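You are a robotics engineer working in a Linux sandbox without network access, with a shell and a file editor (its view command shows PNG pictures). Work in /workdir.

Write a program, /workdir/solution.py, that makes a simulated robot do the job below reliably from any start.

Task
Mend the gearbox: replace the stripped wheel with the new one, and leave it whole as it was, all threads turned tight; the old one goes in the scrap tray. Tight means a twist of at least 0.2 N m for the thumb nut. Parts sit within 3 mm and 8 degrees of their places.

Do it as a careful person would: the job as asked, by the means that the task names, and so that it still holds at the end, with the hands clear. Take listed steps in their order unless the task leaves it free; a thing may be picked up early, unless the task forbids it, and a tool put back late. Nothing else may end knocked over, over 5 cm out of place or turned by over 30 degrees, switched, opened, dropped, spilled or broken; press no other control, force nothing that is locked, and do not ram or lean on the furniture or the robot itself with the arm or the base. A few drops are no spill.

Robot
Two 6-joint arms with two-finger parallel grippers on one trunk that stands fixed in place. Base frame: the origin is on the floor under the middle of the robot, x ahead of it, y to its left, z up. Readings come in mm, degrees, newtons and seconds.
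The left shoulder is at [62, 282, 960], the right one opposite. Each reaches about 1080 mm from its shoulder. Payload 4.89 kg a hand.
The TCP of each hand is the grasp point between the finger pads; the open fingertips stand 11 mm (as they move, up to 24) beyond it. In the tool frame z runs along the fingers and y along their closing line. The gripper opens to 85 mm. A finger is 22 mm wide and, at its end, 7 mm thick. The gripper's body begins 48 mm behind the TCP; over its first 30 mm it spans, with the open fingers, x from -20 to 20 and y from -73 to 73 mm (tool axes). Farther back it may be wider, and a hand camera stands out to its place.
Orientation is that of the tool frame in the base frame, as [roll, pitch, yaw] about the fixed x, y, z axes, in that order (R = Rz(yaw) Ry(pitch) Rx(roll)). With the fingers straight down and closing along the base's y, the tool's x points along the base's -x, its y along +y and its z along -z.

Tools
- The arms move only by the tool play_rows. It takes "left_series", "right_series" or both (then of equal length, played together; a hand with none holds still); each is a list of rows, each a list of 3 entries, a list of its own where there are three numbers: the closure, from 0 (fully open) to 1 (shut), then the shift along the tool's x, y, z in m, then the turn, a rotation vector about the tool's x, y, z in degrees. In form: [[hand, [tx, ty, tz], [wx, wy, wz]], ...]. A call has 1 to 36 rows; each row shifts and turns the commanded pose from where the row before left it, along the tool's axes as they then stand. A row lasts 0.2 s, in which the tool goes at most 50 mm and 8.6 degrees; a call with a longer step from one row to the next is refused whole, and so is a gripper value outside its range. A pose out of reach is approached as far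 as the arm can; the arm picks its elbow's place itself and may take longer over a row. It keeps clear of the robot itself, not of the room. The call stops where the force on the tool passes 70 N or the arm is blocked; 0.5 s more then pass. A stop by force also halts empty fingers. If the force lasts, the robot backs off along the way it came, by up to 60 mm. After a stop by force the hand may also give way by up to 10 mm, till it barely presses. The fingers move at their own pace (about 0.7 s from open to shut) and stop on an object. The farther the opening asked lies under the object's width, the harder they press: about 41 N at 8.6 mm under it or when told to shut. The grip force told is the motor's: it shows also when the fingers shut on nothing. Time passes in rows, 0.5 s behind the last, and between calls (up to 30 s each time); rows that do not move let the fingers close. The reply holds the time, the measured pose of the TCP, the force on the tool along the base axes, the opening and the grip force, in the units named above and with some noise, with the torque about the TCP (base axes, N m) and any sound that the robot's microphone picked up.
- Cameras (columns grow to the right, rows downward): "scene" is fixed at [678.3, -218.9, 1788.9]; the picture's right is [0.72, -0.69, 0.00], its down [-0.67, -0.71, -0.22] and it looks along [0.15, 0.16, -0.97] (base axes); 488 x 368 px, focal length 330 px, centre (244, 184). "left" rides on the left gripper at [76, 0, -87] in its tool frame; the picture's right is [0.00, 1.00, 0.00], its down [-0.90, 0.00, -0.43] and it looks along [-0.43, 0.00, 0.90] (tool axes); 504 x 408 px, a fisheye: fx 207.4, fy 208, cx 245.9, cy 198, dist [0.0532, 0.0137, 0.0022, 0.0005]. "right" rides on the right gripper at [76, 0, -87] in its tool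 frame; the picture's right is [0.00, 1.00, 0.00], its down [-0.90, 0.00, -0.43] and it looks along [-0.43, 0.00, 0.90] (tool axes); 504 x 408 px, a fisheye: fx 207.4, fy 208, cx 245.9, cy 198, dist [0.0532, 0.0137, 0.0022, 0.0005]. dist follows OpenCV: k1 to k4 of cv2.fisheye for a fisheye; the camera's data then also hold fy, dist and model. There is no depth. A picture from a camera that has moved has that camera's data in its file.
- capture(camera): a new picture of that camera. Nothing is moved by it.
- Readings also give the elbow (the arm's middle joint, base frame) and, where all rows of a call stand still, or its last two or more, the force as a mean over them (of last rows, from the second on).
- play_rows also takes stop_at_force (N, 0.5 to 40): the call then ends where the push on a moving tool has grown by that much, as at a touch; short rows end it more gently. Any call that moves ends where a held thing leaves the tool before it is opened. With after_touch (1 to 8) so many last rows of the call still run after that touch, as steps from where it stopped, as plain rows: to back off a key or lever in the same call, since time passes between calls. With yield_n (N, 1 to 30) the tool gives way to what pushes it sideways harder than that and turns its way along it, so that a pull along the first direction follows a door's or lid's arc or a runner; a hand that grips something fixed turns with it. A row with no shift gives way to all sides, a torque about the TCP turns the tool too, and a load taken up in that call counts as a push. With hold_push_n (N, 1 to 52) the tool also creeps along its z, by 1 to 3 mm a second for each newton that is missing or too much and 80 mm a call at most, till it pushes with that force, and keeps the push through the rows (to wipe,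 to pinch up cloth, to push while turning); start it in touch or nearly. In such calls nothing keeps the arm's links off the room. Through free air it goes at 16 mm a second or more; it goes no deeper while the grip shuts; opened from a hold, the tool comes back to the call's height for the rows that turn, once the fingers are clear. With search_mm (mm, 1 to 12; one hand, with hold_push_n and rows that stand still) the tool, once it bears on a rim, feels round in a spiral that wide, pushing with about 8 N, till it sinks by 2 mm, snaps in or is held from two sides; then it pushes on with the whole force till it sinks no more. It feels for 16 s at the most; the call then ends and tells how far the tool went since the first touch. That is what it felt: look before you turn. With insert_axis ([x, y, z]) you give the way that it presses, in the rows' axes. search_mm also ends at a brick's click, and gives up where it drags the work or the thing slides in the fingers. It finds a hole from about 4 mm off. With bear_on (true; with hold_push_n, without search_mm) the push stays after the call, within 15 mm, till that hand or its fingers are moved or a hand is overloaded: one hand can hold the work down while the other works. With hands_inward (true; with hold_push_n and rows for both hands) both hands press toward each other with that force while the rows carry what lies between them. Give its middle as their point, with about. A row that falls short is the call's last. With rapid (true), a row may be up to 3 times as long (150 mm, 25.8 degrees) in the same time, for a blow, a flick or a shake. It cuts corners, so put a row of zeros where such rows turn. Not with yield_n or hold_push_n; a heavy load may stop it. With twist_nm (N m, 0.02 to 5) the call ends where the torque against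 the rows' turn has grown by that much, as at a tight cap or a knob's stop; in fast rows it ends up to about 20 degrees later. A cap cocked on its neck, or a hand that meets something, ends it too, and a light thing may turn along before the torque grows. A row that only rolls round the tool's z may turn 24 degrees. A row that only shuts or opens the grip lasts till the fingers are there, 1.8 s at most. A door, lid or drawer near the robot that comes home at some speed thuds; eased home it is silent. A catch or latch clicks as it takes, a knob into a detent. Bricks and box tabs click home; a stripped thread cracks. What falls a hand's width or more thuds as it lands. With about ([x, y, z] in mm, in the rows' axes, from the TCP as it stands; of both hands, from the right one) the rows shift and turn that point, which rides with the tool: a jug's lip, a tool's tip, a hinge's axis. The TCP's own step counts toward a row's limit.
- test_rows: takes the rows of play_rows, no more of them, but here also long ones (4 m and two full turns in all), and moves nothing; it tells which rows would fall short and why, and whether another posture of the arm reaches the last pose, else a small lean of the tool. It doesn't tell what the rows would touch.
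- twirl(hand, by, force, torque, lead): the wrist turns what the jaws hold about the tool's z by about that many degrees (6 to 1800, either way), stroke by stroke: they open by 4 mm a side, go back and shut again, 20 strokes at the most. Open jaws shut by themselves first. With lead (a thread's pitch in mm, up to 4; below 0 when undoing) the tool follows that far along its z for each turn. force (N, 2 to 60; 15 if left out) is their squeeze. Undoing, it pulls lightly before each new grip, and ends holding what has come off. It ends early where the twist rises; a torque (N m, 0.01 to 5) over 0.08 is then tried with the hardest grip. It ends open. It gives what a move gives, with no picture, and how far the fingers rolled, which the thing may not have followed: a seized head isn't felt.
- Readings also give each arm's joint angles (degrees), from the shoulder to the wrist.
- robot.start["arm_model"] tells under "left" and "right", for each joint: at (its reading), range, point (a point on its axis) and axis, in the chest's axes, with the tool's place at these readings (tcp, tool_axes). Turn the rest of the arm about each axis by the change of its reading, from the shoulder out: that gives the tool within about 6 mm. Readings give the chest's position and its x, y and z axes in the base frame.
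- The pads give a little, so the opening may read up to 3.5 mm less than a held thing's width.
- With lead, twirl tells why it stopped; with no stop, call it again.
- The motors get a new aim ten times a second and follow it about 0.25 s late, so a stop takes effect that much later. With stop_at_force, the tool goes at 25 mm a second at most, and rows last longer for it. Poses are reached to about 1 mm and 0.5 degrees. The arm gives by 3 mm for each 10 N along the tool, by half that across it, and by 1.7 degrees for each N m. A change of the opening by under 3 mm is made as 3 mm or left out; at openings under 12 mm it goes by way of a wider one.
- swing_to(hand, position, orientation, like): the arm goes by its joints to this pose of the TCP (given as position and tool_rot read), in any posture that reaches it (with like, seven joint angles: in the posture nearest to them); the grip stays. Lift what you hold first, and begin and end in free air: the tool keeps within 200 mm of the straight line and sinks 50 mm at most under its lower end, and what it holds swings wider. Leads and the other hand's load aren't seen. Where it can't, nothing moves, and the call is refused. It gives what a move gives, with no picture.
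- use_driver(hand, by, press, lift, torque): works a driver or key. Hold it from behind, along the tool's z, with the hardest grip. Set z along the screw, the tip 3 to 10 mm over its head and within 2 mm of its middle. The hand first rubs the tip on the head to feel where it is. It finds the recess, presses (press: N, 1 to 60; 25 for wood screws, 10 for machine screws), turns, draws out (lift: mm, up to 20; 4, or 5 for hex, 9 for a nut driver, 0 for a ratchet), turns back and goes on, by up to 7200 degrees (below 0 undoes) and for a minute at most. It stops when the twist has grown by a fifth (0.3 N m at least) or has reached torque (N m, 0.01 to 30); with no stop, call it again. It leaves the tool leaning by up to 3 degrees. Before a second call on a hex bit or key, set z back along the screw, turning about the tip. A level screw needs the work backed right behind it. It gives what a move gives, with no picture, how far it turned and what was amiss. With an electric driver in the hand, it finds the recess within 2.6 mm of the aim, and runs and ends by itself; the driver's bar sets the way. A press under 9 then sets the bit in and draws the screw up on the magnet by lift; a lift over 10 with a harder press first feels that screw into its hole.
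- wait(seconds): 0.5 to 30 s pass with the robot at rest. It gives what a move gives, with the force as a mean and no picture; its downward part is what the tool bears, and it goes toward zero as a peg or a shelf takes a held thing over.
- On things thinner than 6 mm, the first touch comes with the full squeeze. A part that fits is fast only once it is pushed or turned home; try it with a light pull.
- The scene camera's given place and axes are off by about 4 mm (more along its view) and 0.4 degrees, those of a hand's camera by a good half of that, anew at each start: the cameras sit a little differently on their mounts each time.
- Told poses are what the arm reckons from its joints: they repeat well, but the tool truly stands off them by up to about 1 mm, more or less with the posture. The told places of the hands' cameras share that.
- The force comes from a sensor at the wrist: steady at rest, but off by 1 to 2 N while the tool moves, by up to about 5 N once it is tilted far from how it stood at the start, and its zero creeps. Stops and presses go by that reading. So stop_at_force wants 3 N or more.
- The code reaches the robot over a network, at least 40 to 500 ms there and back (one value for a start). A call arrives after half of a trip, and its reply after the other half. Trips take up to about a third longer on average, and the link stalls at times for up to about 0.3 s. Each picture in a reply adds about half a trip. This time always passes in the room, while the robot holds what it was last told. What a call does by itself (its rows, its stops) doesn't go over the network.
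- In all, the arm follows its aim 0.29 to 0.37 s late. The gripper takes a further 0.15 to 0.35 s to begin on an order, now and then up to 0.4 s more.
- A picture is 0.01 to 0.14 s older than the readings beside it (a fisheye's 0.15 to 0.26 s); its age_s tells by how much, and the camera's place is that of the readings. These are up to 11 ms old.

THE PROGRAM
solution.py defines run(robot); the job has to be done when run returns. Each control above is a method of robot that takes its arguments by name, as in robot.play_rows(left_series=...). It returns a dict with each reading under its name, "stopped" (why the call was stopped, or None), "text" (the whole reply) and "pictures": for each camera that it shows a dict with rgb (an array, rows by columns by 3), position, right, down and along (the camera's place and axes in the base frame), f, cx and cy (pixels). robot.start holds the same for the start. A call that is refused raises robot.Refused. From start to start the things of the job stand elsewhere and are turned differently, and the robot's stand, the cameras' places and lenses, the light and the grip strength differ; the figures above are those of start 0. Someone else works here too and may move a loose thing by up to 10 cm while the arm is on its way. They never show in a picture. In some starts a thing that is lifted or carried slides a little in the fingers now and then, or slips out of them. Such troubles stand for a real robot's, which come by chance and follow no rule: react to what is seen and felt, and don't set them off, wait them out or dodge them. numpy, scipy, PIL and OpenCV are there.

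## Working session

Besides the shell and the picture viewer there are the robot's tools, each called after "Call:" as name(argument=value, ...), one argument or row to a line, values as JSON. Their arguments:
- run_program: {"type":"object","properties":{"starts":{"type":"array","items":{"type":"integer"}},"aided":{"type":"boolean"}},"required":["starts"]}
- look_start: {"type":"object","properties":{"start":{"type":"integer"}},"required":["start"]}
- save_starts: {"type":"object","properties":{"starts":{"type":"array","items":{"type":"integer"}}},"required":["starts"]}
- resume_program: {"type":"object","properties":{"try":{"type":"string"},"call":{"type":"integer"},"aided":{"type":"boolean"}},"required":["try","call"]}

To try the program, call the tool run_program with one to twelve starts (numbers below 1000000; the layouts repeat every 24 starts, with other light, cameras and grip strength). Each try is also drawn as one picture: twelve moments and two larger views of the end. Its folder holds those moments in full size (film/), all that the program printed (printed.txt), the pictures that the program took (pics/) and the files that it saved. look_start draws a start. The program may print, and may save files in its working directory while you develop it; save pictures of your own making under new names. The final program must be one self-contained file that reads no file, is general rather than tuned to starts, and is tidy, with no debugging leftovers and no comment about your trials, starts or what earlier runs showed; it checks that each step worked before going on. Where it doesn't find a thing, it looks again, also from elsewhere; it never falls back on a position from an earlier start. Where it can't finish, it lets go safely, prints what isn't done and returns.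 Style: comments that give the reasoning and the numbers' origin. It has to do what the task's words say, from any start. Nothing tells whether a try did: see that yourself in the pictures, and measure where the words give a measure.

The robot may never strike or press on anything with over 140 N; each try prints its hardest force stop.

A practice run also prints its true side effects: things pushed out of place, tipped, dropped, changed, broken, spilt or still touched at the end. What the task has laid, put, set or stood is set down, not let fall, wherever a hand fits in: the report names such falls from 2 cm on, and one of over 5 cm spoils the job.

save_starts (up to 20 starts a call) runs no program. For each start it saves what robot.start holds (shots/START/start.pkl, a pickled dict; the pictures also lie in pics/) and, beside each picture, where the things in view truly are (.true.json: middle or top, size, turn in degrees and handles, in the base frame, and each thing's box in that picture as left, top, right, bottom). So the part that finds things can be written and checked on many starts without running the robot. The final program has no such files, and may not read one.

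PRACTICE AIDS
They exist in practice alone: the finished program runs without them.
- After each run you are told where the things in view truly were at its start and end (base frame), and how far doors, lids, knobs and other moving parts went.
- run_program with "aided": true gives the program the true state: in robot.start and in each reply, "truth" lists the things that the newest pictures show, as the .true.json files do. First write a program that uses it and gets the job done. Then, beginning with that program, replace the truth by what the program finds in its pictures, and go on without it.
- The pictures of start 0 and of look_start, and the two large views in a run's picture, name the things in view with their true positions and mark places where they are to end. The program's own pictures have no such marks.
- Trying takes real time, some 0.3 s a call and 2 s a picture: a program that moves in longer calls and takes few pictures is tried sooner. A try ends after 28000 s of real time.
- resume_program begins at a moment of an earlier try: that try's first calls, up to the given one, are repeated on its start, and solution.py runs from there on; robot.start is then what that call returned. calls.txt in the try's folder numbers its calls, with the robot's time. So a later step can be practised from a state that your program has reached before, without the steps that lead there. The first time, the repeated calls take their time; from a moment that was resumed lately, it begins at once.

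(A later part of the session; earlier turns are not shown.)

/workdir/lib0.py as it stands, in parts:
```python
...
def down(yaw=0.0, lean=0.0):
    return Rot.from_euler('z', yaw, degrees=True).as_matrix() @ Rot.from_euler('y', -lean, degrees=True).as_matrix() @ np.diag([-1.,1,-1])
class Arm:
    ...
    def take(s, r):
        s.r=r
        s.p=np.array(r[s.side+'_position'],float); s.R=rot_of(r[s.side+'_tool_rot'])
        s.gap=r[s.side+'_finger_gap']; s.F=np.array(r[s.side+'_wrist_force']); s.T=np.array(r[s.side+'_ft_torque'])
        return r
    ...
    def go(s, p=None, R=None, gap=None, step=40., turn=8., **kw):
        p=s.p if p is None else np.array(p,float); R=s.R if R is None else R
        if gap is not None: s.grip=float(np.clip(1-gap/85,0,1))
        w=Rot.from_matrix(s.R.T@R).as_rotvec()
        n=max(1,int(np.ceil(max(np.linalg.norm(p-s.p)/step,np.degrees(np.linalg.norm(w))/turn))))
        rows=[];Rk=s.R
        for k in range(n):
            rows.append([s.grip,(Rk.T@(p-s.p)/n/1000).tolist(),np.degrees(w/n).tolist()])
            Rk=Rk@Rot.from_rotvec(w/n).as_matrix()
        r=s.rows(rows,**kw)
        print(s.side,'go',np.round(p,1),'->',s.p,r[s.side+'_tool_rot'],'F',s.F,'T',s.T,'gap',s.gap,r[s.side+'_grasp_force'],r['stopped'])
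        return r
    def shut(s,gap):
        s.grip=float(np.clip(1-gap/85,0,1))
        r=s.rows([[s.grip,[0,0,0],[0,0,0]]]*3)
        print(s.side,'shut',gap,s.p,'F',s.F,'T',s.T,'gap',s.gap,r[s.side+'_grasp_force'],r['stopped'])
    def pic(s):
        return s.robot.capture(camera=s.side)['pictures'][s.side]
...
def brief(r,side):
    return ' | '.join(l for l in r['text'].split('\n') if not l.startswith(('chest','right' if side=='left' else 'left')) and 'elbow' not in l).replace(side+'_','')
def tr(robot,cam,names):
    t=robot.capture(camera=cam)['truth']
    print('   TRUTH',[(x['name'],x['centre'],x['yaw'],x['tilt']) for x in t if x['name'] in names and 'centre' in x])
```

Call:
resume_program(
  try="runs/004_start0",
  call=16,
  aided=true,
)

```text
start 0: the program ran to its end; ended at 244 s after 8 calls; force stops 0; side effects: gear nut0 is still touched; picture: runs/005_start0/film.png
truly, at the start (base frame, mm): gear housing middle [841.0, 78.0, 765.0], turned -33.0 degrees; worm shaft middle [880.0, 84.0, 758.0], turned -33.0 degrees; new wheel middle [888.0, 280.0, 763.0], turned -167.0 degrees; gear cover middle [841.0, 78.0, 781.0], turned -33.0 degrees; thumb nut middle [777.0, 61.0, 784.0], turned -33.0 degrees; thumb nut middle [851.0, 12.0, 784.0], turned -33.0 degrees; thumb nut middle [868.0, 119.0, 784.0], turned -33.0 degrees; stripped wheel middle [834.0, 66.0, 766.0], turned -33.0 degrees; scrap tray top [702.0, -194.0, 744.0], turned -96.0 degrees; scrap tray middle [702.0, -194.0, 755.0], turned -96.0 degrees
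truly, at the end (base frame, mm): gear housing middle [841.0, 78.0, 765.0], turned -33.0 degrees; worm shaft middle [880.0, 84.0, 758.0], turned -33.0 degrees; new wheel middle [888.0, 280.0, 763.0], turned -167.0 degrees; bronze bush middle [834.0, 67.0, 777.0], turned -33.0 degrees; gear cover middle [841.0, 78.0, 781.0], turned -33.0 degrees; thumb nut middle [728.0, 92.0, 816.0], turned 146.0 degrees; thumb nut middle [851.0, 12.0, 784.0], turned -33.0 degrees; thumb nut middle [868.0, 119.0, 784.0], turned -33.0 degrees; stripped wheel middle [834.0, 67.0, 766.0], turned -33.0 degrees; scrap tray top [702.0, -194.0, 744.0], turned -96.0 degrees; scrap tray middle [702.0, -194.0, 755.0], turned -96.0 degrees
time: 219.7 | position: [777.5, 60.9, 810.0] | tool_rot: [179.7, -0.1, -50.2] | wrist_force: [0.0, -0.1, -0.1] | mean force: [0.18, 0.13, 0.06] | ft_torque: [0.01, 0.0, -0.02] | finger_gap: 37.3 | grasp_force: 0.0 | joint angles: [16.9, 52.4, 0.0, 62.9, 115.2, 89.7, 146.7] | fingers rolled: -720.0 | strokes: 5
   TRUTH [('gear housing', [841.0, 78.0, 765.0], -33.0, 0), ('thumb nut', [777.0, 61.0, 790.0], 95.0, 0), ('thumb nut', [851.0, 12.0, 784.0], -33.0, 0), ('thumb nut', [869.0, 119.0, 784.0], -33.0, 0)]
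time: 237.8 | position: [777.6, 61.2, 814.8] | tool_rot: [179.6, 0.0, -50.3] | wrist_force: [0.0, 0.5, -0.8] | ft_torque: [-0.06, 0.02, -0.02] | finger_gap: 24.5 | grasp_force: 40.6 | joint angles: [16.8, 52.1, 0.0, 62.5, 114.5, 89.6, 146.5] | fingers rolled: -180.0 | strokes: 2 | stopped: it has come off its thread and is still held
   TRUTH [('gear housing', [841.0, 78.0, 765.0], -33.0, 0), ('thumb nut', [777.0, 61.0, 795.0], -85.0, 1), ('thumb nut', [851.0, 12.0, 784.0], -33.0, 0), ('thumb nut', [868.0, 119.0, 784.0], -33.0, 0)]
left go [777.6  61.2 834.8] -> [777.9  61.2 835.3] [179.6, 0.0, -50.3] F [ 0.3  0.  -1.2] T [ 0.    0.06 -0.01] gap 24.5 14.1 None
   TRUTH [('gear housing', [841.0, 78.0, 765.0], -33.0, 0), ('thumb nut', [777.0, 61.0, 816.0], -85.0, 1), ('thumb nut', [851.0, 12.0, 784.0], -33.0, 0), ('thumb nut', [868.0, 119.0, 784.0], -33.0, 0)]
left go [727.9  91.2 835.3] -> [728.1  91.6 834.8] [-180.0, 0.0, -179.7] F [ 0.4  0.1 -0.6] T [ 0.01  0.06 -0.02] gap 24.5 13.6 None
   TRUTH [('gear housing', [841.0, 78.0, 765.0], -33.0, 0), ('thumb nut', [728.0, 92.0, 816.0], 146.0, 0), ('thumb nut', [851.0, 12.0, 784.0], -33.0, 0), ('thumb nut', [868.0, 119.0, 784.0], -33.0, 0)]
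```

```bash
cd /workdir; ls runs; cat runs/005*/printed.txt
```

```text
002_start1
003_start0
004_start0
005_start0
time: 219.7 | position: [777.5, 60.9, 810.0] | tool_rot: [179.7, -0.1, -50.2] | wrist_force: [0.0, -0.1, -0.1] | mean force: [0.18, 0.13, 0.06] | ft_torque: [0.01, 0.0, -0.02] | finger_gap: 37.3 | grasp_force: 0.0 | joint angles: [16.9, 52.4, 0.0, 62.9, 115.2, 89.7, 146.7] | fingers rolled: -720.0 | strokes: 5
   TRUTH [('gear housing', [841.0, 78.0, 765.0], -33.0, 0), ('thumb nut', [777.0, 61.0, 790.0], 95.0, 0), ('thumb nut', [851.0, 12.0, 784.0], -33.0, 0), ('thumb nut', [869.0, 119.0, 784.0], -33.0, 0)]
time: 237.8 | position: [777.6, 61.2, 814.8] | tool_rot: [179.6, 0.0, -50.3] | wrist_force: [0.0, 0.5, -0.8] | ft_torque: [-0.06, 0.02, -0.02] | finger_gap: 24.5 | grasp_force: 40.6 | joint angles: [16.8, 52.1, 0.0, 62.5, 114.5, 89.6, 146.5] | fingers rolled: -180.0 | strokes: 2 | stopped: it has come off its thread and is still held
   TRUTH [('gear housing', [841.0, 78.0, 765.0], -33.0, 0), ('thumb nut', [777.0, 61.0, 795.0], -85.0, 1), ('thumb nut', [851.0, 12.0, 784.0], -33.0, 0), ('thumb nut', [868.0, 119.0, 784.0], -33.0, 0)]
left go [777.6  61.2 834.8] -> [777.9  61.2 835.3] [179.6, 0.0, -50.3] F [ 0.3  0.  -1.2] T [ 0.    0.06 -0.01] gap 24.5 14.1 None
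   TRUTH [('gear housing', [841.0, 78.0, 765.0], -33.0, 0), ('thumb nut', [777.0, 61.0, 816.0], -85.0, 1), ('thumb nut', [851.0, 12.0, 784.0], -33.0, 0), ('thumb nut', [868.0, 119.0, 784.0], -33.0, 0)]
left go [727.9  91.2 835.3] -> [728.1  91.6 834.8] [-180.0, 0.0, -179.7] F [ 0.4  0.1 -0.6] T [ 0.01  0.06 -0.02] gap 24.5 13.6 None
   TRUTH [('gear housing', [841.0, 78.0, 765.0], -33.0, 0), ('thumb nut', [728.0, 92.0, 816.0], 146.0, 0), ('thumb nut', [851.0, 12.0, 784.0], -33.0, 0), ('thumb nut', [868.0, 119.0, 784.0], -33.0, 0)]
```

```bash
cd /workdir; cat >> lib0.py <<'E'
def cl(g): return float(np.clip(1-g/85,0,1))
Z=[0,0,0]
def j6(A): return A.r[A.side+'_joint angles'][6]
def spin_to(A,j):
    d=(j-j6(A))*(-1 if A.side=='left' else 1)
    n=int(np.ceil(abs(d)/23.5))
    if n: A.rows([[A.grip,Z,[0,0,d/n]]]*n)
def stroke(A,deg,lead,g=19,back=True,pull=0,**kw):
    n=int(np.ceil(abs(deg)/23.5))
    rows=[[cl(g),Z,Z]]+[[cl(g),[0,0,lead*deg/360/n/1000],[0,0,deg/n]]]*n
    if pull: rows+=[[cl(g),[0,0,-pull/1000],Z]]+[[cl(g),Z,Z]]*3
    A.grip=cl(g)
    r=A.rows(rows,**kw); print('stroke',brief(r,A.side))
def unstroke(A,deg,pull=0):
    n=int(np.ceil(abs(deg)/23.5))
    A.grip=cl(34)
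    r=A.rows(([[cl(19),[0,0,pull/1000],Z],[cl(19),Z,Z]] if pull else [])+[[A.grip,Z,Z]]+[[A.grip,Z,[0,0,-deg/n]]]*n)
def setdown(A,z,gap):
    A.go([A.p[0],A.p[1],z],step=3,stop_at_force=3); A.shut(gap)
E
cat > body.py <<'E'
def run(robot):
    L=Arm(robot,'left'); L.grip=cl(21)
    N=['thumb nut','gear housing']
    L.go([700,200,780],step=30); setdown(L,760,36); tr(robot,'left',N)
    L.go(L.p+[0,0,80]); 
    # weigh
    L.go([834,66.5,850],down(57),gap=60); L.pic()
    L.go([834,66.5,802],step=15); print(brief(robot.wait(seconds=.5),'left'))
    L.shut(0); L.shut(0)
    L.go(L.p+[0,0,8],step=2); print(brief(robot.wait(seconds=.5),'left')); tr(robot,'left',N)
    L.go(L.p+[0,0,-12],step=2,stop_at_force=9); L.shut(60); L.go(L.p+[0,0,50]); 
    for k,(x,y) in enumerate([(851,12.3),(868.3,119)]):
        L.go([x,y,850],down(0),gap=36); spin_to(L,-165)
        L.go([x,y,804],step=15)
        if k==0:
            spin_to(L,0); L.shut(0); L.shut(0)
            for i in range(8):
                r=L.rows([[1,Z,[0,0,1.5]],[1,Z,Z],[1,Z,Z]]); print(brief(r,'left')); 
                if i%2: tr(robot,'left',N)
            for i in range(10):
                r=L.rows([[1,Z,[0,0,-2]],[1,Z,Z],[1,Z,Z]]); print(brief(r,'left')); 
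                if i%2: tr(robot,'left',N)
            L.shut(36); spin_to(L,-165)
        for i in range(10):
            stroke(L,-328,1,pull=1.2)
            if i in (0,3,6): tr(robot,'left',N)
            if i>=7: break
            unstroke(L,-328,pull=1.2)
        L.go(L.p+[0,0,20],step=5,stop_at_force=4)
        L.go(L.p+[0,0,5],down(90));L.go(L.p,down(0));
        L.go([750+50*k,220,L.p[2]]); L.go([750+50*k,220,780]); setdown(L,760,36); L.go(L.p+[0,0,80]); tr(robot,'left',N)
    L.go([834,66.5,850],down(0),gap=85); L.pic()
E
cat lib0.py body.py > solution.py
```

```text
(no output)
```

Call:
resume_program(
  try="runs/005_start0",
  call=24,
  aided=true,
)

```text
start 0: the program ran to its end; ended at 491 s after 111 calls; force stops 0; side effects: none; picture: runs/006_start0/film.png
truly, at the start (base frame, mm): gear housing middle [841.0, 78.0, 765.0], turned -33.0 degrees; worm shaft middle [880.0, 84.0, 758.0], turned -33.0 degrees; new wheel middle [888.0, 280.0, 763.0], turned -167.0 degrees; gear cover middle [841.0, 78.0, 781.0], turned -33.0 degrees; thumb nut middle [777.0, 61.0, 784.0], turned -33.0 degrees; thumb nut middle [851.0, 12.0, 784.0], turned -33.0 degrees; thumb nut middle [868.0, 119.0, 784.0], turned -33.0 degrees; stripped wheel middle [834.0, 66.0, 766.0], turned -33.0 degrees; scrap tray top [702.0, -194.0, 744.0], turned -96.0 degrees; scrap tray middle [702.0, -194.0, 755.0], turned -96.0 degrees
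truly, at the end (base frame, mm): gear housing middle [841.0, 77.0, 765.0], turned -33.0 degrees; worm shaft middle [880.0, 83.0, 758.0], turned -33.0 degrees; new wheel middle [888.0, 280.0, 763.0], turned -167.0 degrees; bronze bush middle [834.0, 66.0, 777.0], turned -33.0 degrees; gear cover middle [841.0, 77.0, 781.0], turned -33.0 degrees; thumb nut middle [700.0, 200.0, 747.0], turned 146.0 degrees; thumb nut middle [750.0, 219.0, 747.0], turned -64.0 degrees; thumb nut middle [800.0, 220.0, 747.0], turned -82.0 degrees; stripped wheel middle [834.0, 66.0, 766.0], turned -33.0 degrees; scrap tray top [702.0, -194.0, 744.0], turned -96.0 degrees; scrap tray middle [702.0, -194.0, 755.0], turned -96.0 degrees; leaflet middle [1191.0, -104.0, 873.0], turned -85.0 degrees; shaft rest middle [1065.0, 410.0, 749.0], turned -90.0 degrees
05.7, 90.0, 163.0] | left joints allow a turn about the tool's z of: [330.0, -10.0]
stroke time: 465.3 | position: [868.6, 118.3, 815.0] | tool_rot: [-180.0, -0.1, -28.3] | wrist_force: [-0.1, 0.3, -0.3] | mean force: [0.06, 0.33, -0.35] | ft_torque: [-0.05, 0.0, -0.02] | finger_gap: 24.8 | grasp_force: 19.7 | joint angles: [11.5, 61.7, 0.0, 43.7, 105.5, 90.0, 163.2] | left joints allow a turn about the tool's z of: [330.0, -10.0]
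   TRUTH [('gear housing', [841.0, 77.0, 765.0], -33.0, 0), ('thumb nut', [700.0, 200.0, 747.0], 146.0, 0), ('thumb nut', [750.0, 219.0, 747.0], -64.0, 0), ('thumb nut', [868.0, 118.0, 793.0], 102.0, 0)]
stroke time: 474.9 | position: [868.7, 118.7, 816.2] | tool_rot: [-180.0, -0.2, -28.5] | wrist_force: [0.6, 0.4, -0.3] | mean force: [0.39, 0.5, -0.3] | ft_torque: [-0.06, 0.11, -0.03] | finger_gap: 24.8 | grasp_force: 20.5 | joint angles: [11.5, 61.6, 0.0, 43.8, 105.6, 89.9, 163.0] | left joints allow a turn about the tool's z of: [330.0, -10.0]
left go [868.7 118.7 836.2] -> [868.4 118.5 836.3] [-180.0, -0.2, -28.5] F [ 0.1  0.5 -0.7] T [-0.07  0.02 -0.04] gap 24.8 19.8 None
left go [868.4 118.5 841.3] -> [868.2 118.5 841.4] [-179.9, -0.1, -89.9] F [ 0.3  0.5 -0.8] T [-0.08  0.07 -0.03] gap 24.8 20.3 None
left go [868.2 118.5 841.4] -> [868.9 118.7 840.6] [-179.8, -0.1, -179.8] F [ 0.2 -0.1 -0.2] T [ 0.02  0.03 -0.03] gap 24.8 20.5 None
left go [800.  220.  840.6] -> [799.7 220.6 841.3] [-179.8, 0.0, -179.8] F [ 0.1  0.1 -0.2] T [ 0.    0.02 -0.03] gap 24.8 20.3 None
left go [800. 220. 780.] -> [799.9 219.8 780.1] [-179.8, -0.1, -179.8] F [ 0.3  0.2 -0.1] T [-0.02  0.07  0.  ] gap 24.8 20.0 None
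left go [799.9 219.8 760. ] -> [799.9 220.1 770.4] [-179.9, -0.1, -179.8] F [0.1 0.4 0.9] T [-0.07  0.02 -0.01] gap 24.8 19.9 stopped in row 6 (left hand): the force on the tool changed by as much as was asked; the commanded pose now lies on the row's line, as far along as the tool got
left shut 36 [799.9 220.1 770.4] F [-0.3  0.2  0.3] T [-0.03 -0.02 -0.02] gap 35.6 0.0 None
left go [799.9 220.1 850.4] -> [800.  219.6 850.1] [-179.8, -0.1, -179.8] F [ 0.   0.1 -0.2] T [-0.01  0.01 -0.03] gap 35.6 0.1 None
   TRUTH [('gear housing', [841.0, 77.0, 765.0], -33.0, 0), ('thumb nut', [700.0, 200.0, 747.0], 146.0, 0), ('thumb nut', [750.0, 219.0, 747.0], -64.0, 0), ('thumb nut', [800.0, 220.0, 747.0], -82.0, 0)]
left go [834.   66.5 850. ] -> [833.9  66.3 850.2] [-180.0, -0.3, 179.8] F [-0.1  0.6  0.2] T [-0.1   0.03 -0.02] gap 85.1 0.1 None
```

```bash
cd /workdir; ls runs; tail -3 runs/006*/calls.txt; cat runs/006*/printed.txt | sed -e 's/joint angles: [^|]*|//; s/joints allow[^|]*//; s/wrist_force/F/; s/tool_rot/rot/; s/position/p/; s/ft_torque/T/; s/finger_//; s/grasp_force/gf/; s/thumb //g; s/gear //g' | cut -c1-250
```

```text
002_start1
003_start0
004_start0
005_start0
006_start0
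133 489.3 s capture
134 490.9 s play_rows
135 490.9 s capture
left go [700. 200. 780.] -> [700.2 200.  780.3] [180.0, 0.1, -179.7] F [ 0.3  0.  -0.5] T [ 0.01  0.05 -0.01] gap 24.5 14.3 None
left go [700.2 200.  760. ] -> [699.9 199.6 766.7] [180.0, 0.1, -179.7] F [0.2 0.4 0.9] T [-0.07  0.03  0.01] gap 24.5 14.1 stopped in row 7 (left hand): the force on the tool changed by as much as was asked; the commanded pose now lies on the row's 
left shut 36 [699.9 199.5 766.7] F [0.  0.3 0.4] T [-0.04  0.01  0.  ] gap 35.6 0.1 None
   TRUTH [('housing', [841.0, 78.0, 765.0], -33.0, 0), ('nut', [700.0, 200.0, 747.0], 146.0, 0), ('nut', [851.0, 12.0, 784.0], -33.0, 0), ('nut', [868.0, 119.0, 784.0], -33.0, 0)]
left go [699.9 199.5 846.7] -> [699.9 199.7 846.5] [180.0, 0.1, -179.7] F [-0.1  0.1 -0.4] T [-0.01  0.01 -0.03] gap 35.6 0.1 None
left go [834.   66.5 850. ] -> [833.1  66.5 849.1] [179.9, -0.3, -123.3] F [0.1 0.2 0.4] T [-0.04  0.03 -0.01] gap 59.6 0.0 None
left go [834.   66.5 802. ] -> [834.5  66.6 802.4] [180.0, -0.3, -123.4] F [-0.1 -0.2  0.5] T [ 0.05  0.   -0.01] gap 59.6 0.1 None
time: 255.9 | p: [834.5, 66.6, 802.4] | rot: [180.0, -0.3, -123.4] | F: [0.0, 0.2, 0.4] | mean force: [0.02, -0.03, 0.37] | T: [-0.03, 0.0, -0.01] | gap: 59.6 | gf: 0.2 | joint angles: [15.4, 60.4, 0.0, 48.3, 108.6, 89.7, 72.0]
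left shut 0 [834.2  66.7 802.4] F [-0.7  0.1  0. ] T [-0.12 -0.27 -0.04] gap 43.9 40.1 None
left shut 0 [834.2  66.7 802.4] F [ 0.8 -0.4  0.1] T [-0.21 -0.28 -0.05] gap 43.9 40.6 None
left go [834.2  66.7 810.4] -> [834.   66.5 805.7] [179.8, -0.1, -123.3] F [  0.5   0.8 -11.2] T [-0.12  0.13 -0.01] gap 43.9 40.5 None
time: 262.2 | p: [834.1, 66.5, 806.1] | rot: [179.8, -0.1, -123.3] | F: [0.5, 0.5, -10.9] | mean force: [0.28, 0.54, -11.06] | T: [-0.08, 0.14, -0.02] | gap: 43.9 | gf: 40.7 | joint angles: [15.5, 60.2, 0.0, 48.1, 108.1, 89.9, 72.2]
   TRUTH [('housing', [841.0, 77.0, 768.0], -33.0, 3), ('nut', [700.0, 200.0, 747.0], 146.0, 0), ('nut', [851.0, 12.0, 790.0], -33.0, 3), ('nut', [868.0, 119.0, 785.0], -33.0, 3)]
left go [834.   66.5 793.7] -> [834.9  66.  802.5] [-180.0, 0.1, -123.4] F [-2.8  0.6  4.7] T [ 0.04  0.08 -0.02] gap 43.9 40.6 None
left shut 60 [835.   66.  802.4] F [-0.2 -0.1  0.3] T [ 0.   -0.01 -0.02] gap 59.9 0.0 None
left go [835.   66.  852.4] -> [834.9  66.2 848.4] [-179.9, 0.1, -123.3] F [-0.1  0.  -0.6] T [ 0.01 -0.01 -0.02] gap 59.9 0.1 None
left go [851.   12.3 850. ] -> [851.2  12.5 849.6] [179.8, -0.3, 180.0] F [-0.1  0.2  0.2] T [-0.02  0.01 -0.01] gap 36.0 0.0 None
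left go [851.   12.3 804. ] -> [850.5  12.4 803.9] [-179.7, 0.4, -3.3] F [-0.1 -0.2  0.6] T [ 0.02  0.   -0.01] gap 36.0 0.1 None
left shut 0 [851.3  11.9 803.7] F [0.5 0.7 1.2] T [-0.02  0.06 -0.01] gap 24.8 40.9 None
left shut 0 [851.3  11.9 803.7] F [1.1 1.  0.5] T [ 0.12 -0.01 -0.03] gap 24.8 41.1 None
time: 281.2 | p: [851.3, 11.9, 803.7] | rot: [-179.9, -0.3, 159.9] | F: [0.7, -0.1, 0.0] | mean force: [0.45, -0.14, 0.17] | T: [-0.06, 0.09, 0.1] | gap: 24.8 | gf: 40.8 |  left 
time: 282.6 | p: [851.3, 11.9, 803.7] | rot: [-179.9, -0.3, 158.5] | F: [-0.3, -0.3, 0.4] | mean force: [0.31, -0.06, 0.1] | T: [0.14, 0.03, 0.09] | gap: 24.8 | gf: 41.1 |  left 
   TRUTH [('housing', [842.0, 77.0, 765.0], -33.0, 0), ('nut', [852.0, 12.0, 784.0], -36.0, 0), ('nut', [869.0, 119.0, 784.0], -33.0, 0)]
time: 284.1 | p: [851.3, 11.9, 803.7] | rot: [-179.9, -0.3, 157.1] | F: [0.4, 0.0, 0.1] | mean force: [0.07, 0.15, 0.26] | T: [0.0, 0.04, 0.09] | gap: 24.5 | gf: 41.1 |  left 
time: 285.4 | p: [851.2, 11.9, 803.7] | rot: [-179.9, -0.3, 155.5] | F: [0.7, -0.4, 0.1] | mean force: [0.23, 0.22, 0.26] | T: [-0.11, 0.1, 0.1] | gap: 24.5 | gf: 41.1 |  left 
   TRUTH [('housing', [842.0, 77.0, 765.0], -33.0, 0), ('nut', [852.0, 12.0, 784.0], -38.0, 0), ('nut', [869.0, 119.0, 784.0], -33.0, 0)]
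time: 286.9 | p: [851.2, 11.9, 803.6] | rot: [-179.9, -0.3, 154.1] | F: [0.2, 0.2, -0.1] | mean force: [0.19, 0.32, 0.12] | T: [0.0, -0.04, 0.15] | gap: 24.5 | gf: 40.9 |  left 
time: 288.2 | p: [851.2, 12.0, 803.6] | rot: [180.0, -0.4, 152.4] | F: [0.6, 0.6, 0.2] | mean force: [0.36, 0.26, 0.31] | T: [-0.02, 0.09, 0.16] | gap: 24.5 | gf: 40.2 |  left 
   TRUTH [('housing', [842.0, 77.0, 765.0], -33.0, 0), ('nut', [852.0, 12.0, 784.0], -39.0, 0), ('nut', [869.0, 119.0, 784.0], -33.0, 0)]
time: 289.7 | p: [851.2, 12.0, 803.6] | rot: [180.0, -0.4, 151.0] | F: [0.0, 0.9, 0.4] | mean force: [0.2, 0.2, 0.3] | T: [0.02, -0.03, 0.17] | gap: 24.5 | gf: 40.7 |  left 
time: 291.1 | p: [851.2, 12.0, 803.6] | rot: [180.0, -0.4, 149.7] | F: [-0.6, -0.9, 0.4] | mean force: [0.35, 0.18, 0.12] | T: [0.13, 0.03, 0.12] | gap: 24.5 | gf: 40.8 |  left 
   TRUTH [('housing', [842.0, 77.0, 765.0], -33.0, 0), ('nut', [852.0, 12.0, 784.0], -41.0, 0), ('nut', [869.0, 119.0, 784.0], -33.0, 0)]
time: 292.5 | p: [851.3, 12.0, 803.5] | rot: [-180.0, -0.4, 150.9] | F: [0.1, -0.6, 0.3] | mean force: [0.8, 0.34, 0.31] | T: [0.21, 0.06, -0.13] | gap: 24.5 | gf: 40.6 |  left 
time: 293.9 | p: [851.4, 12.0, 803.5] | rot: [-180.0, -0.4, 152.9] | F: [-0.8, -0.3, 0.4] | mean force: [0.34, 0.34, 0.49] | T: [0.23, -0.06, -0.16] | gap: 24.5 | gf: 40.6 |  left 
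   TRUTH [('housing', [842.0, 77.0, 765.0], -33.0, 0), ('nut', [852.0, 12.0, 784.0], -38.0, 0), ('nut', [869.0, 119.0, 784.0], -33.0, 0)]
time: 295.5 | p: [851.4, 12.0, 803.5] | rot: [180.0, -0.3, 155.0] | F: [1.3, -1.2, 0.1] | mean force: [0.63, -0.04, 0.38] | T: [-0.11, 0.22, -0.06] | gap: 24.5 | gf: 40.5 |  left 
time: 296.9 | p: [851.5, 12.0, 803.5] | rot: [180.0, -0.3, 157.0] | F: [-0.7, -1.1, 0.9] | mean force: [0.66, 0.22, 0.66] | T: [0.18, -0.02, -0.11] | gap: 24.5 | gf: 40.7 |  left 
   TRUTH [('housing', [842.0, 77.0, 765.0], -33.0, 0), ('nut', [852.0, 12.0, 784.0], -34.0, 0), ('nut', [869.0, 119.0, 784.0], -33.0, 0)]
time: 298.3 | p: [851.5, 12.0, 803.5] | rot: [-180.0, -0.3, 159.0] | F: [0.3, -0.9, -0.1] | mean force: [0.71, 0.08, 0.28] | T: [-0.13, 0.17, -0.06] | gap: 24.5 | gf: 40.6 |  left 
time: 299.6 | p: [851.6, 12.0, 803.5] | rot: [180.0, -0.3, 160.9] | F: [0.6, 0.2, 0.0] | mean force: [0.52, -0.06, 0.25] | T: [-0.03, 0.09, -0.07] | gap: 24.5 | gf: 41.2 |  left 
   TRUTH [('housing', [842.0, 77.0, 765.0], -33.0, 0), ('nut', [700.0, 200.0, 747.0], 146.0, 0), ('nut', [852.0, 12.0, 784.0], -30.0, 0), ('nut', [869.0, 119.0, 784.0], -33.0, 0)]
time: 301.1 | p: [851.6, 12.0, 803.5] | rot: [180.0, -0.3, 163.2] | F: [0.5, 0.0, 0.2] | mean force: [0.51, 0.1, 0.0] | T: [-0.01, 0.07, -0.06] | gap: 24.5 | gf: 40.7 |  left 
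time: 302.5 | p: [851.6, 12.0, 803.5] | rot: [-180.0, -0.3, 165.1] | F: [0.1, 0.2, 0.2] | mean force: [0.2, 0.09, 0.12] | T: [-0.03, 0.03, -0.05] | gap: 24.5 | gf: 41.0 |  left 
   TRUTH [('housing', [842.0, 77.0, 765.0], -33.0, 0), ('nut', [700.0, 200.0, 747.0], 146.0, 0), ('nut', [852.0, 12.0, 784.0], -26.0, 0), ('nut', [869.0, 119.0, 784.0], -33.0, 0)]
time: 303.9 | p: [851.5, 12.0, 803.5] | rot: [180.0, -0.3, 167.2] | F: [0.2, -0.1, 0.1] | mean force: [0.29, 0.25, 0.16] | T: [0.0, 0.05, -0.04] | gap: 24.5 | gf: 40.7 |  left 
time: 305.3 | p: [851.5, 11.9, 803.5] | rot: [-179.9, -0.3, 169.1] | F: [0.4, 0.3, 0.1] | mean force: [0.4, 0.11, -0.02] | T: [-0.02, 0.07, -0.04] | gap: 24.5 | gf: 40.9 |  left 
   TRUTH [('housing', [842.0, 77.0, 765.0], -33.0, 0), ('nut', [700.0, 200.0, 747.0], 146.0, 0), ('nut', [852.0, 12.0, 784.0], -22.0, 0), ('nut', [869.0, 119.0, 784.0], -33.0, 0)]
left shut 36 [851.5  11.9 803.4] F [ 0.7  0.1 -0.1] T [-0.01  0.12 -0.01] gap 36.4 0.0 None
stroke time: 314.4 | p: [851.1, 12.5, 804.6] | rot: [179.7, 0.3, -35.5] | F: [-0.5, 1.9, -4.8] | mean force: [-0.61, 1.85, -4.18] | T: [0.02, 0.08, 0.01] | gap: 24.8 | gf: 19.6 |  left 
   TRUTH [('housing', [842.0, 77.0, 765.0], -33.0, 0), ('nut', [852.0, 12.0, 785.0], -54.0, 0), ('nut', [869.0, 119.0, 784.0], -33.0, 0)]
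stroke time: 324.2 | p: [851.2, 12.3, 806.2] | rot: [179.7, 0.2, -35.6] | F: [0.3, 0.2, -4.8] | mean force: [0.15, 0.62, -4.13] | T: [0.03, 0.06, 0.0] | gap: 24.8 | gf: 19.7 |  left 
stroke time: 333.8 | p: [850.8, 12.3, 807.7] | rot: [179.7, 0.3, -35.4] | F: [0.3, -0.1, -5.2] | mean force: [0.28, -0.34, -4.47] | T: [0.0, 0.06, 0.0] | gap: 24.8 | gf: 19.7 |  left 
stroke time: 343.4 | p: [851.0, 12.3, 809.5] | rot: [179.7, 0.3, -35.5] | F: [-0.6, 0.7, -2.6] | mean force: [-0.18, 0.35, -2.24] | T: [-0.04, -0.07, -0.01] | gap: 24.8 | gf: 22.2 |  left 
   TRUTH [('housing', [841.0, 78.0, 765.0], -33.0, 0), ('nut', [851.0, 12.0, 788.0], -150.0, 0), ('nut', [868.0, 119.0, 784.0], -33.0, 0)]
stroke time: 353.2 | p: [851.3, 11.9, 810.3] | rot: [179.6, 0.4, -35.5] | F: [-0.3, 0.6, -5.4] | mean force: [0.05, 0.23, -4.28] | T: [-0.08, -0.01, 0.01] | gap: 24.5 | gf: 20.5 |  left 
stroke time: 363.3 | p: [851.2, 11.7, 811.8] | rot: [179.7, 0.1, -35.5] | F: [-0.1, -0.1, -3.6] | mean force: [0.38, 0.0, -3.04] | T: [0.02, 0.01, 0.0] | gap: 24.8 | gf: 20.3 |  left 
stroke time: 373.0 | p: [851.4, 11.9, 814.8] | rot: [179.7, 0.1, -35.4] | F: [0.3, 0.4, -0.7] | mean force: [0.15, 0.44, -0.3] | T: [-0.06, 0.05, -0.02] | gap: 24.8 | gf: 20.4 |  left 
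   TRUTH [('housing', [841.0, 77.0, 765.0], -33.0, 0), ('nut', [851.0, 12.0, 792.0], 113.0, 1), ('nut', [868.0, 119.0, 784.0], -33.0, 0)]
stroke time: 382.6 | p: [851.1, 11.9, 816.3] | rot: [179.8, 0.2, -35.4] | F: [0.6, -0.1, -0.6] | mean force: [0.24, -0.05, -0.49] | T: [0.0, 0.1, -0.03] | gap: 24.8 | gf: 21.2 |  left 
left go [851.1  11.9 836.3] -> [851.   11.9 836.2] [179.8, 0.2, -35.4] F [ 0.4  0.3 -0.8] T [-0.04  0.06 -0.03] gap 24.8 20.9 None
left go [851.   11.9 841.2] -> [851.1  11.9 841.4] [179.9, 0.3, -89.9] F [ 0.   0.2 -0.5] T [-0.03  0.   -0.02] gap 24.8 20.6 None
left go [851.1  11.9 841.4] -> [851.4  11.9 841. ] [-180.0, 0.0, -180.0] F [ 0.1 -0.1 -0.7] T [ 0.02  0.02 -0.01] gap 24.8 21.2 None
left go [750. 220. 841.] -> [750.6 221.  840.5] [-180.0, 0.0, -179.9] F [-0.2 -0.1  0.1] T [ 0.01 -0.03 -0.03] gap 24.8 21.4 None
left go [750. 220. 780.] -> [750.  219.  779.4] [-180.0, 0.0, -179.9] F [-0.2  0.2 -0.3] T [-0.01 -0.02  0.  ] gap 24.8 20.7 None
left go [750. 219. 760.] -> [750.3 219.3 770.2] [-180.0, 0.0, -179.9] F [0.3 0.4 1.3] T [-0.06  0.07 -0.01] gap 24.8 20.7 stopped in row 6 (left hand): the force on the tool changed by as much as was asked; the commanded pose now lies on the row's li
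left shut 36 [750.3 219.3 770.2] F [0.1 0.1 0.5] T [-0.01  0.02 -0.01] gap 36.0 0.1 None
left go [750.3 219.3 850.2] -> [750.1 219.6 850.1] [-180.0, 0.1, 179.6] F [ 0.3  0.4 -0.1] T [-0.05  0.05 -0.03] gap 36.0 0.0 None
   TRUTH [('housing', [841.0, 77.0, 765.0], -33.0, 0), ('nut', [700.0, 200.0, 747.0], 146.0, 0), ('nut', [750.0, 219.0, 747.0], -64.0, 0), ('nut', [868.0, 119.0, 784.0], -33.0, 0)]
left go [868.3 119.  850. ] -> [867.7 119.1 850.2] [179.9, -0.1, -179.9] F [-0.1  0.4  0.5] T [-0.07 -0.01 -0.01] gap 36.0 0.1 None
left go [868.3 119.  804. ] -> [868.7 118.3 804.4] [179.9, 0.2, 3.6] F [0.1 0.1 0.6] T [-0.03  0.03 -0.01] gap 36.0 0.1 None
stroke time: 407.7 | p: [868.6, 118.5, 805.1] | rot: [-179.9, -0.2, -28.2] | F: [0.5, 0.0, -2.4] | mean force: [0.46, -0.05, -2.02] | T: [-0.01, 0.08, 0.0] | gap: 24.8 | gf: 19.6 |  left 
   TRUTH [('housing', [841.0, 77.0, 765.0], -33.0, 0), ('nut', [700.0, 200.0, 747.0], 146.0, 0), ('nut', [750.0, 219.0, 747.0], -64.0, 0), ('nut', [868.0, 119.0, 785.0], -65.0, 0)]
stroke time: 417.4 | p: [868.4, 118.7, 806.8] | rot: [-179.9, -0.1, -28.5] | F: [-0.1, -0.8, -2.4] | mean force: [-0.13, -0.56, -2.05] | T: [0.05, 0.07, 0.01] | gap: 24.8 | gf: 22.2 |  left 
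stroke time: 427.0 | p: [868.9, 118.4, 807.6] | rot: [-179.9, 0.0, -28.3] | F: [0.1, 0.1, -2.4] | mean force: [0.27, 0.01, -2.28] | T: [-0.01, 0.01, -0.01] | gap: 24.5 | gf: 20.2 |  left 
stroke time: 436.8 | p: [868.3, 118.5, 809.4] | rot: [180.0, -0.1, -28.2] | F: [0.3, 0.3, -2.3] | mean force: [-1.39, 1.49, -1.41] | T: [-0.03, 0.03, -0.05] | gap: 24.8 | gf: 20.0 |  left 
   TRUTH [('housing', [841.0, 77.0, 765.0], -33.0, 0), ('nut', [700.0, 200.0, 747.0], 146.0, 0), ('nut', [750.0, 219.0, 747.0], -64.0, 0), ('nut', [868.0, 119.0, 788.0], -161.0, 0)]
stroke time: 446.4 | p: [868.6, 118.5, 810.7] | rot: [-179.8, 0.0, -28.4] | F: [0.0, 0.4, -2.4] | mean force: [0.2, 0.24, -1.96] | T: [-0.01, -0.02, 0.0] | gap: 24.8 | gf: 20.9 |  left 
stroke time: 455.9 | p: [868.4, 118.7, 812.0] | rot: [-180.0, 0.0, -28.5] | F: [-0.2, 0.1, -2.7] | mean force: [0.11, 0.15, -2.18] | T: [-0.02, 0.02, -0.01] | gap: 24.8 | gf: 20.1 |  left 
stroke time: 465.3 | p: [868.6, 118.3, 815.0] | rot: [-180.0, -0.1, -28.3] | F: [-0.1, 0.3, -0.3] | mean force: [0.06, 0.33, -0.35] | T: [-0.05, 0.0, -0.02] | gap: 24.8 | gf: 19.7 |  left 
   TRUTH [('housing', [841.0, 77.0, 765.0], -33.0, 0), ('nut', [700.0, 200.0, 747.0], 146.0, 0), ('nut', [750.0, 219.0, 747.0], -64.0, 0), ('nut', [868.0, 118.0, 793.0], 102.0, 0)]
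stroke time: 474.9 | p: [868.7, 118.7, 816.2] | rot: [-180.0, -0.2, -28.5] | F: [0.6, 0.4, -0.3] | mean force: [0.39, 0.5, -0.3] | T: [-0.06, 0.11, -0.03] | gap: 24.8 | gf: 20.5 |  left 
left go [868.7 118.7 836.2] -> [868.4 118.5 836.3] [-180.0, -0.2, -28.5] F [ 0.1  0.5 -0.7] T [-0.07  0.02 -0.04] gap 24.8 19.8 None
left go [868.4 118.5 841.3] -> [868.2 118.5 841.4] [-179.9, -0.1, -89.9] F [ 0.3  0.5 -0.8] T [-0.08  0.07 -0.03] gap 24.8 20.3 None
left go [868.2 118.5 841.4] -> [868.9 118.7 840.6] [-179.8, -0.1, -179.8] F [ 0.2 -0.1 -0.2] T [ 0.02  0.03 -0.03] gap 24.8 20.5 None
left go [800.  220.  840.6] -> [799.7 220.6 841.3] [-179.8, 0.0, -179.8] F [ 0.1  0.1 -0.2] T [ 0.    0.02 -0.03] gap 24.8 20.3 None
left go [800. 220. 780.] -> [799.9 219.8 780.1] [-179.8, -0.1, -179.8] F [ 0.3  0.2 -0.1] T [-0.02  0.07  0.  ] gap 24.8 20.0 None
left go [799.9 219.8 760. ] -> [799.9 220.1 770.4] [-179.9, -0.1, -179.8] F [0.1 0.4 0.9] T [-0.07  0.02 -0.01] gap 24.8 19.9 stopped in row 6 (left hand): the force on the tool changed by as much as was asked; the commanded pose now lies on the row'
left shut 36 [799.9 220.1 770.4] F [-0.3  0.2  0.3] T [-0.03 -0.02 -0.02] gap 35.6 0.0 None
left go [799.9 220.1 850.4] -> [800.  219.6 850.1] [-179.8, -0.1, -179.8] F [ 0.   0.1 -0.2] T [-0.01  0.01 -0.03] gap 35.6 0.1 None
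   TRUTH [('housing', [841.0, 77.0, 765.0], -33.0, 0), ('nut', [700.0, 200.0, 747.0], 146.0, 0), ('nut', [750.0, 219.0, 747.0], -64.0, 0), ('nut', [800.0, 220.0, 747.0], -82.0, 0)]
left go [834.   66.5 850. ] -> [833.9  66.3 850.2] [-180.0, -0.3, 179.8] F [-0.1  0.6  0.2] T [-0.1   0.03 -0.02] gap 85.1 0.1 None
```

```bash
cd /workdir; python3 - <<'E'
s=open('lib0.py').read()
s=s.replace("""print(s.side,'go',np.round(p,1),'->',s.p,r[s.side+'_tool_rot'],'F',s.F,'T',s.T,'gap',s.gap,r[s.side+'_grasp_force'],r['stopped'])""","""if kw or r['stopped'] or np.linalg.norm(p-s.p)>1.5: print('go',np.round(p,1),'->',st(s))""")
s=s.replace("""print(s.side,'shut',gap,s.p,'F',s.F,'T',s.T,'gap',s.gap,r[s.side+'_grasp_force'],r['stopped'])""","print('shut',gap,st(s))")
s+='''
def st(A):
    r=A.r; known=('time','chest','left','right','stopped in')
    extra=[l for l in r['text'].split('\\n') if not l.startswith(known)]
    f=lambda v:'('+','.join('%g'%round(x,2) for x in v)+')'
    return 't%.0f p%s r%s F%s T%s gap%g/%g %s %s'%(r['time'],f(A.p),f(r[A.side+'_tool_rot']),f(r.get(A.side+'_mean force',A.F)),f(A.T),A.gap,r[A.side+'_grasp_force'],(r['stopped'] or '')[:60],' '.join(extra))
def still(A,msg=''):
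    A.take(A.robot.wait(seconds=.5)); print(msg,st(A))
'''
s=s.replace("(x['name'],x['centre']","(x['name'].split()[-1],x['centre']")
open('lib0.py','w').write(s)
E
cat > body.py <<'E'
def run(robot):
    L=Arm(robot,'left'); L.grip=0
    N=['gear housing','gear cover','bronze bush','stripped wheel','worm shaft','new wheel']
    L.go([834,66,850],down(0),gap=56); L.go([834,66,802],step=15); L.go([834,66,802]); still(L); L.shut(0)
    for i in range(4):
        L.go(L.p+[0,0,6],step=2,stop_at_force=12); still(L,'cover')
    tr(robot,'left',N)
    L.go(L.p+[0,0,15]); L.go([760,340,L.p[2]]); L.pic(); L.go([760,340,775]); L.go([760,340,755],step=3,stop_at_force=6); L.shut(60); L.go(L.p+[0,0,70],gap=85); L.pic()
    L.go([834,66,860]); L.go([834,66,860]); L.pic()
    L.go([880,66,830],down(0)); L.pic()
    L.go([834,66,840],down(-33+90,0)); L.pic()
    L.go([834,66,825],down(-33,0)); L.pic()
    L.go([790,66,830],down(0,25)); L.pic()
    L.go([834,66,840],down(0),gap=42)
    L.go([834,66,799],step=15); L.go([834,66,799]); L.shut(20); L.pic()
    for i in range(4):
        L.go(L.p+[0,0,7],step=2,stop_at_force=8); still(L,'bush')
    tr(robot,'left',N)
    L.go(L.p+[0,0,15]); L.go([700,130,L.p[2]]); L.go([700,130,785]); L.pic(); L.go([700,130,755],step=3,stop_at_force=4); L.shut(42); L.go(L.p+[0,0,60],gap=85); L.pic()
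    L.go([834,66,850]); L.go([880,66,830],down(0)); L.pic()
    L.go([834,66,840],down(0),gap=36)
    L.go([834,66,797],step=15); L.go([834,66,797]); L.shut(0); L.pic()
    for i in range(5):
        L.go(L.p+[0,0,7],step=2,stop_at_force=10); still(L,'wheel')
    tr(robot,'left',N)
    L.go(L.p+[0,0,15]); L.go([700,0,L.p[2]]); L.go([700,0,805]); L.pic(); L.go([700,0,780],step=3,stop_at_force=4); L.shut(40); L.go(L.p+[0,0,60],gap=85); L.pic()
    L.go([834,66,850]); L.pic(); L.go([880,66,830],down(0)); L.pic();  L.go([834,66,825],down(-33+90,0)); L.pic()
    tr(robot,'left',N)
E
cat lib0.py body.py > solution.py
```

```text
(no output)
```

Call:
resume_program(
  try="runs/006_start0",
  call=135,
  aided=true,
)

```text
start 0: the program ran to its end; ended at 597 s after 89 calls; force stops 0; side effects: none; picture: runs/007_start0/film.png
truly, at the start (base frame, mm): gear housing middle [841.0, 78.0, 765.0], turned -33.0 degrees; worm shaft middle [880.0, 84.0, 758.0], turned -33.0 degrees; new wheel middle [888.0, 280.0, 763.0], turned -167.0 degrees; gear cover middle [841.0, 78.0, 781.0], turned -33.0 degrees; thumb nut middle [777.0, 61.0, 784.0], turned -33.0 degrees; thumb nut middle [851.0, 12.0, 784.0], turned -33.0 degrees; thumb nut middle [868.0, 119.0, 784.0], turned -33.0 degrees; stripped wheel middle [834.0, 66.0, 766.0], turned -33.0 degrees; scrap tray top [702.0, -194.0, 744.0], turned -96.0 degrees; scrap tray middle [702.0, -194.0, 755.0], turned -96.0 degrees
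truly, at the end (base frame, mm): gear housing middle [841.0, 77.0, 765.0], turned -33.0 degrees; worm shaft middle [880.0, 83.0, 758.0], turned -33.0 degrees; new wheel middle [888.0, 280.0, 763.0], turned -167.0 degrees; bronze bush middle [699.0, 129.0, 750.0], turned -33.0 degrees; gear cover middle [768.0, 351.0, 750.0], turned -33.0 degrees; thumb nut middle [700.0, 200.0, 747.0], turned 146.0 degrees; thumb nut middle [750.0, 219.0, 747.0], turned -64.0 degrees; thumb nut middle [800.0, 220.0, 747.0], turned -82.0 degrees; stripped wheel middle [700.0, 0.0, 764.0], turned -33.0 degrees; scrap tray top [702.0, -194.0, 744.0], turned -96.0 degrees; scrap tray middle [702.0, -194.0, 755.0], turned -96.0 degrees; leaflet middle [1191.0, -104.0, 873.0], turned -85.0 degrees; shaft rest middle [1065.0, 410.0, 749.0], turned -90.0 degrees
 0), ('shaft', [880.0, 83.0, 758.0], -33.0, 0), ('wheel', [888.0, 280.0, 763.0], -167.0, 0), ('bush', [834.0, 66.0, 804.0], -33.0, 0), ('cover', [768.0, 351.0, 750.0], -33.0, 0), ('wheel', [834.0, 66.0, 766.0], -33.0, 0)]
go [700. 130. 755.] -> t555 p(699.6,129.1,772.2) r(180,0,179.8) F(0.1,0.5,0.9) T(-0.06,0.02,-0.01) gap29.2/32.9 stopped in row 7 (left hand): the force on the tool changed  
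shut 42 t557 p(699.5,129.1,772.2) r(-179.9,0,179.8) F(0.32,0.51,0.79) T(-0.07,0.08,-0.02) gap41.9/0.2  
shut 0 t568 p(834.1,65.3,797.1) r(179.8,0,179.9) F(0.34,0.49,0.22) T(-0.06,0.04,-0.02) gap22/40.7  
go [834.1  65.3 804.1] -> t569 p(833.9,65.5,803.5) r(179.8,-0.1,179.9) F(0.4,0.8,-0.6) T(-0.11,0.06,-0.03) gap22/40.4  
wheel t570 p(833.9,65.5,803.6) r(179.8,0,179.9) F(0.35,0.52,-0.8) T(-0.05,0.08,-0.03) gap22/41  
go [833.9  65.5 810.6] -> t572 p(833.8,65.6,810.1) r(179.8,0,179.9) F(0,0.5,-0.7) T(-0.07,0.01,-0.02) gap22/40.9  
wheel t573 p(833.8,65.6,810.1) r(179.8,0,179.9) F(0.18,0.31,-0.72) T(-0.02,0.03,-0.02) gap22/40.6  
go [833.8  65.6 817.1] -> t575 p(833.9,65.6,817.2) r(179.8,0,179.9) F(0,0.6,-1) T(-0.09,0.01,-0.02) gap22/40.6  
wheel t576 p(833.9,65.6,817.3) r(179.8,-0.1,179.9) F(0.09,0.65,-0.71) T(-0.1,-0.01,-0.02) gap22/40.4  
go [833.9  65.6 824.3] -> t577 p(833.8,65.6,823.9) r(179.8,0,179.9) F(0.2,0.2,-0.9) T(-0.03,0.04,-0.03) gap22/40.1  
wheel t578 p(833.9,65.6,823.6) r(179.8,-0.1,179.9) F(0.32,0.39,-0.93) T(-0.07,0.08,-0.03) gap22/40.7  
go [833.9  65.6 830.6] -> t580 p(834.1,65.8,830.9) r(179.8,0,179.9) F(0.3,0.4,-0.9) T(-0.05,0.05,-0.03) gap22/40.8  
wheel t581 p(834,65.8,830.6) r(179.8,0,179.9) F(0.26,0.27,-0.87) T(-0.04,0.01,-0.03) gap22/40.6  
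   TRUTH [('housing', [841.0, 77.0, 765.0], -33.0, 0), ('shaft', [880.0, 83.0, 758.0], -33.0, 0), ('wheel', [888.0, 280.0, 763.0], -167.0, 0), ('bush', [699.0, 129.0, 750.0], -33.0, 0), ('cover', [768.0, 351.0, 750.0], -33.0, 0), ('wheel', [834.0, 66.0, 800.0], -33.0, 0)]
go [700.   0. 780.] -> t587 p(700.2,0.1,794.4) r(179.9,0,179.9) F(0,0.4,1.7) T(-0.09,-0.01,-0.01) gap22/40.4 stopped in row 7 (left hand): the force on the tool changed  
shut 40 t589 p(700.2,0.1,794.4) r(179.9,0,179.9) F(0.04,0.52,0.75) T(-0.08,0.02,-0.01) gap40.3/0.1  
   TRUTH [('housing', [841.0, 77.0, 765.0], -33.0, 0), ('shaft', [880.0, 83.0, 758.0], -33.0, 0), ('wheel', [888.0, 280.0, 763.0], -167.0, 0), ('bush', [699.0, 129.0, 750.0], -33.0, 0), ('cover', [768.0, 351.0, 750.0], -33.0, 0), ('wheel', [700.0, 0.0, 764.0], -33.0, 0)]
```

```bash
cd /workdir; ls runs/007*/pics/*.png | tr '\n' ' '; tail -1 runs/007*/calls.txt; head -14 runs/007*/printed.txt
```

```text
runs/007_start0/pics/158_left.png runs/007_start0/pics/173_left.png runs/007_start0/pics/176_left.png runs/007_start0/pics/181_left.png runs/007_start0/pics/184_left.png runs/007_start0/pics/186_left.png runs/007_start0/pics/188_left.png runs/007_start0/pics/191_left.png runs/007_start0/pics/193_left.png runs/007_start0/pics/198_left.png runs/007_start0/pics/207_left.png runs/007_start0/pics/211_left.png runs/007_start0/pics/216_left.png runs/007_start0/pics/219_left.png runs/007_start0/pics/224_left.png runs/007_start0/pics/235_left.png runs/007_start0/pics/239_left.png runs/007_start0/pics/244_left.png runs/007_start0/pics/246_left.png runs/007_start0/pics/248_left.png runs/007_start0/pics/250_left.png runs/007_start0/pics/251_left.png 224 597.0 s capture
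 t496 p(833.9,66.2,801.9) r(179.7,0.1,179.8) F(0.37,0.27,0.49) T(-0.02,0.04,-0.02) gap56.3/0.1  
shut 0 t498 p(833.9,66.2,802) r(179.7,0.2,179.9) F(0.3,0.37,0.58) T(-0.07,0.14,-0.03) gap43.2/40.7  
go [833.9  66.2 808. ] -> t499 p(834.6,66.1,807) r(179.7,0,179.8) F(0.3,0.1,-2.2) T(-0.03,0.07,-0.03) gap43.2/40.9  
cover t500 p(834.6,65.9,806.9) r(179.7,0.1,179.8) F(0.21,0.2,-2.24) T(-0.08,0.06,-0.03) gap43.2/40.1  
go [834.6  65.9 812.9] -> t502 p(834.8,66.1,813.8) r(179.7,0.1,179.8) F(-0.3,0.2,-2.2) T(-0.05,0.1,-0.07) gap43.2/40.8  
cover t503 p(834.8,66.2,814) r(179.7,0.1,179.8) F(0,0.43,-2.17) T(-0.12,0.1,-0.02) gap43.2/40.8  
go [834.8  66.2 820. ] -> t504 p(834.9,66.1,819.8) r(179.7,0.1,179.8) F(0.3,0.5,-2.2) T(-0.09,0.08,-0.03) gap43.2/40.4  
cover t505 p(834.8,66.1,819.7) r(179.7,0.1,179.8) F(0.41,0.6,-1.99) T(-0.08,0.11,-0.03) gap43.2/40.7  
go [834.8  66.1 825.7] -> t507 p(834.6,66.5,825.5) r(179.7,0.1,179.8) F(0.4,0.3,-2.1) T(-0.06,0.09,-0.03) gap43.2/40.3  
cover t508 p(834.6,66.5,825.4) r(179.7,0.1,179.8) F(0.37,0.42,-1.99) T(-0.09,0.08,-0.02) gap43.2/40.3  
   TRUTH [('housing', [841.0, 77.0, 765.0], -33.0, 0), ('shaft', [880.0, 83.0, 758.0], -33.0, 0), ('wheel', [888.0, 280.0, 763.0], -167.0, 0), ('bush', [834.0, 66.0, 777.0], -33.0, 0), ('cover', [842.0, 78.0, 805.0], -33.0, 0), ('wheel', [834.0, 66.0, 766.0], -33.0, 0)]
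go [760.  340.  840.5] -> t512 p(758.7,338.9,840) r(179.7,0.1,179.9) F(0.2,0.2,-1.7) T(-0.05,0.05,-0.03) gap43.2/40.5  
go [760. 340. 755.] -> t516 p(760.4,339.8,769.7) r(179.7,0.1,179.8) F(0.2,0.1,-1.9) T(-0.04,0.05,-0.02) gap43.2/40.7 stopped in row 4 (left hand): the force on the tool changed  
shut 60 t517 p(760.4,339.8,769.8) r(179.7,0.1,179.8) F(0.1,0.37,-0.18) T(-0.07,0.04,-0.02) gap60.8/0.1  
```

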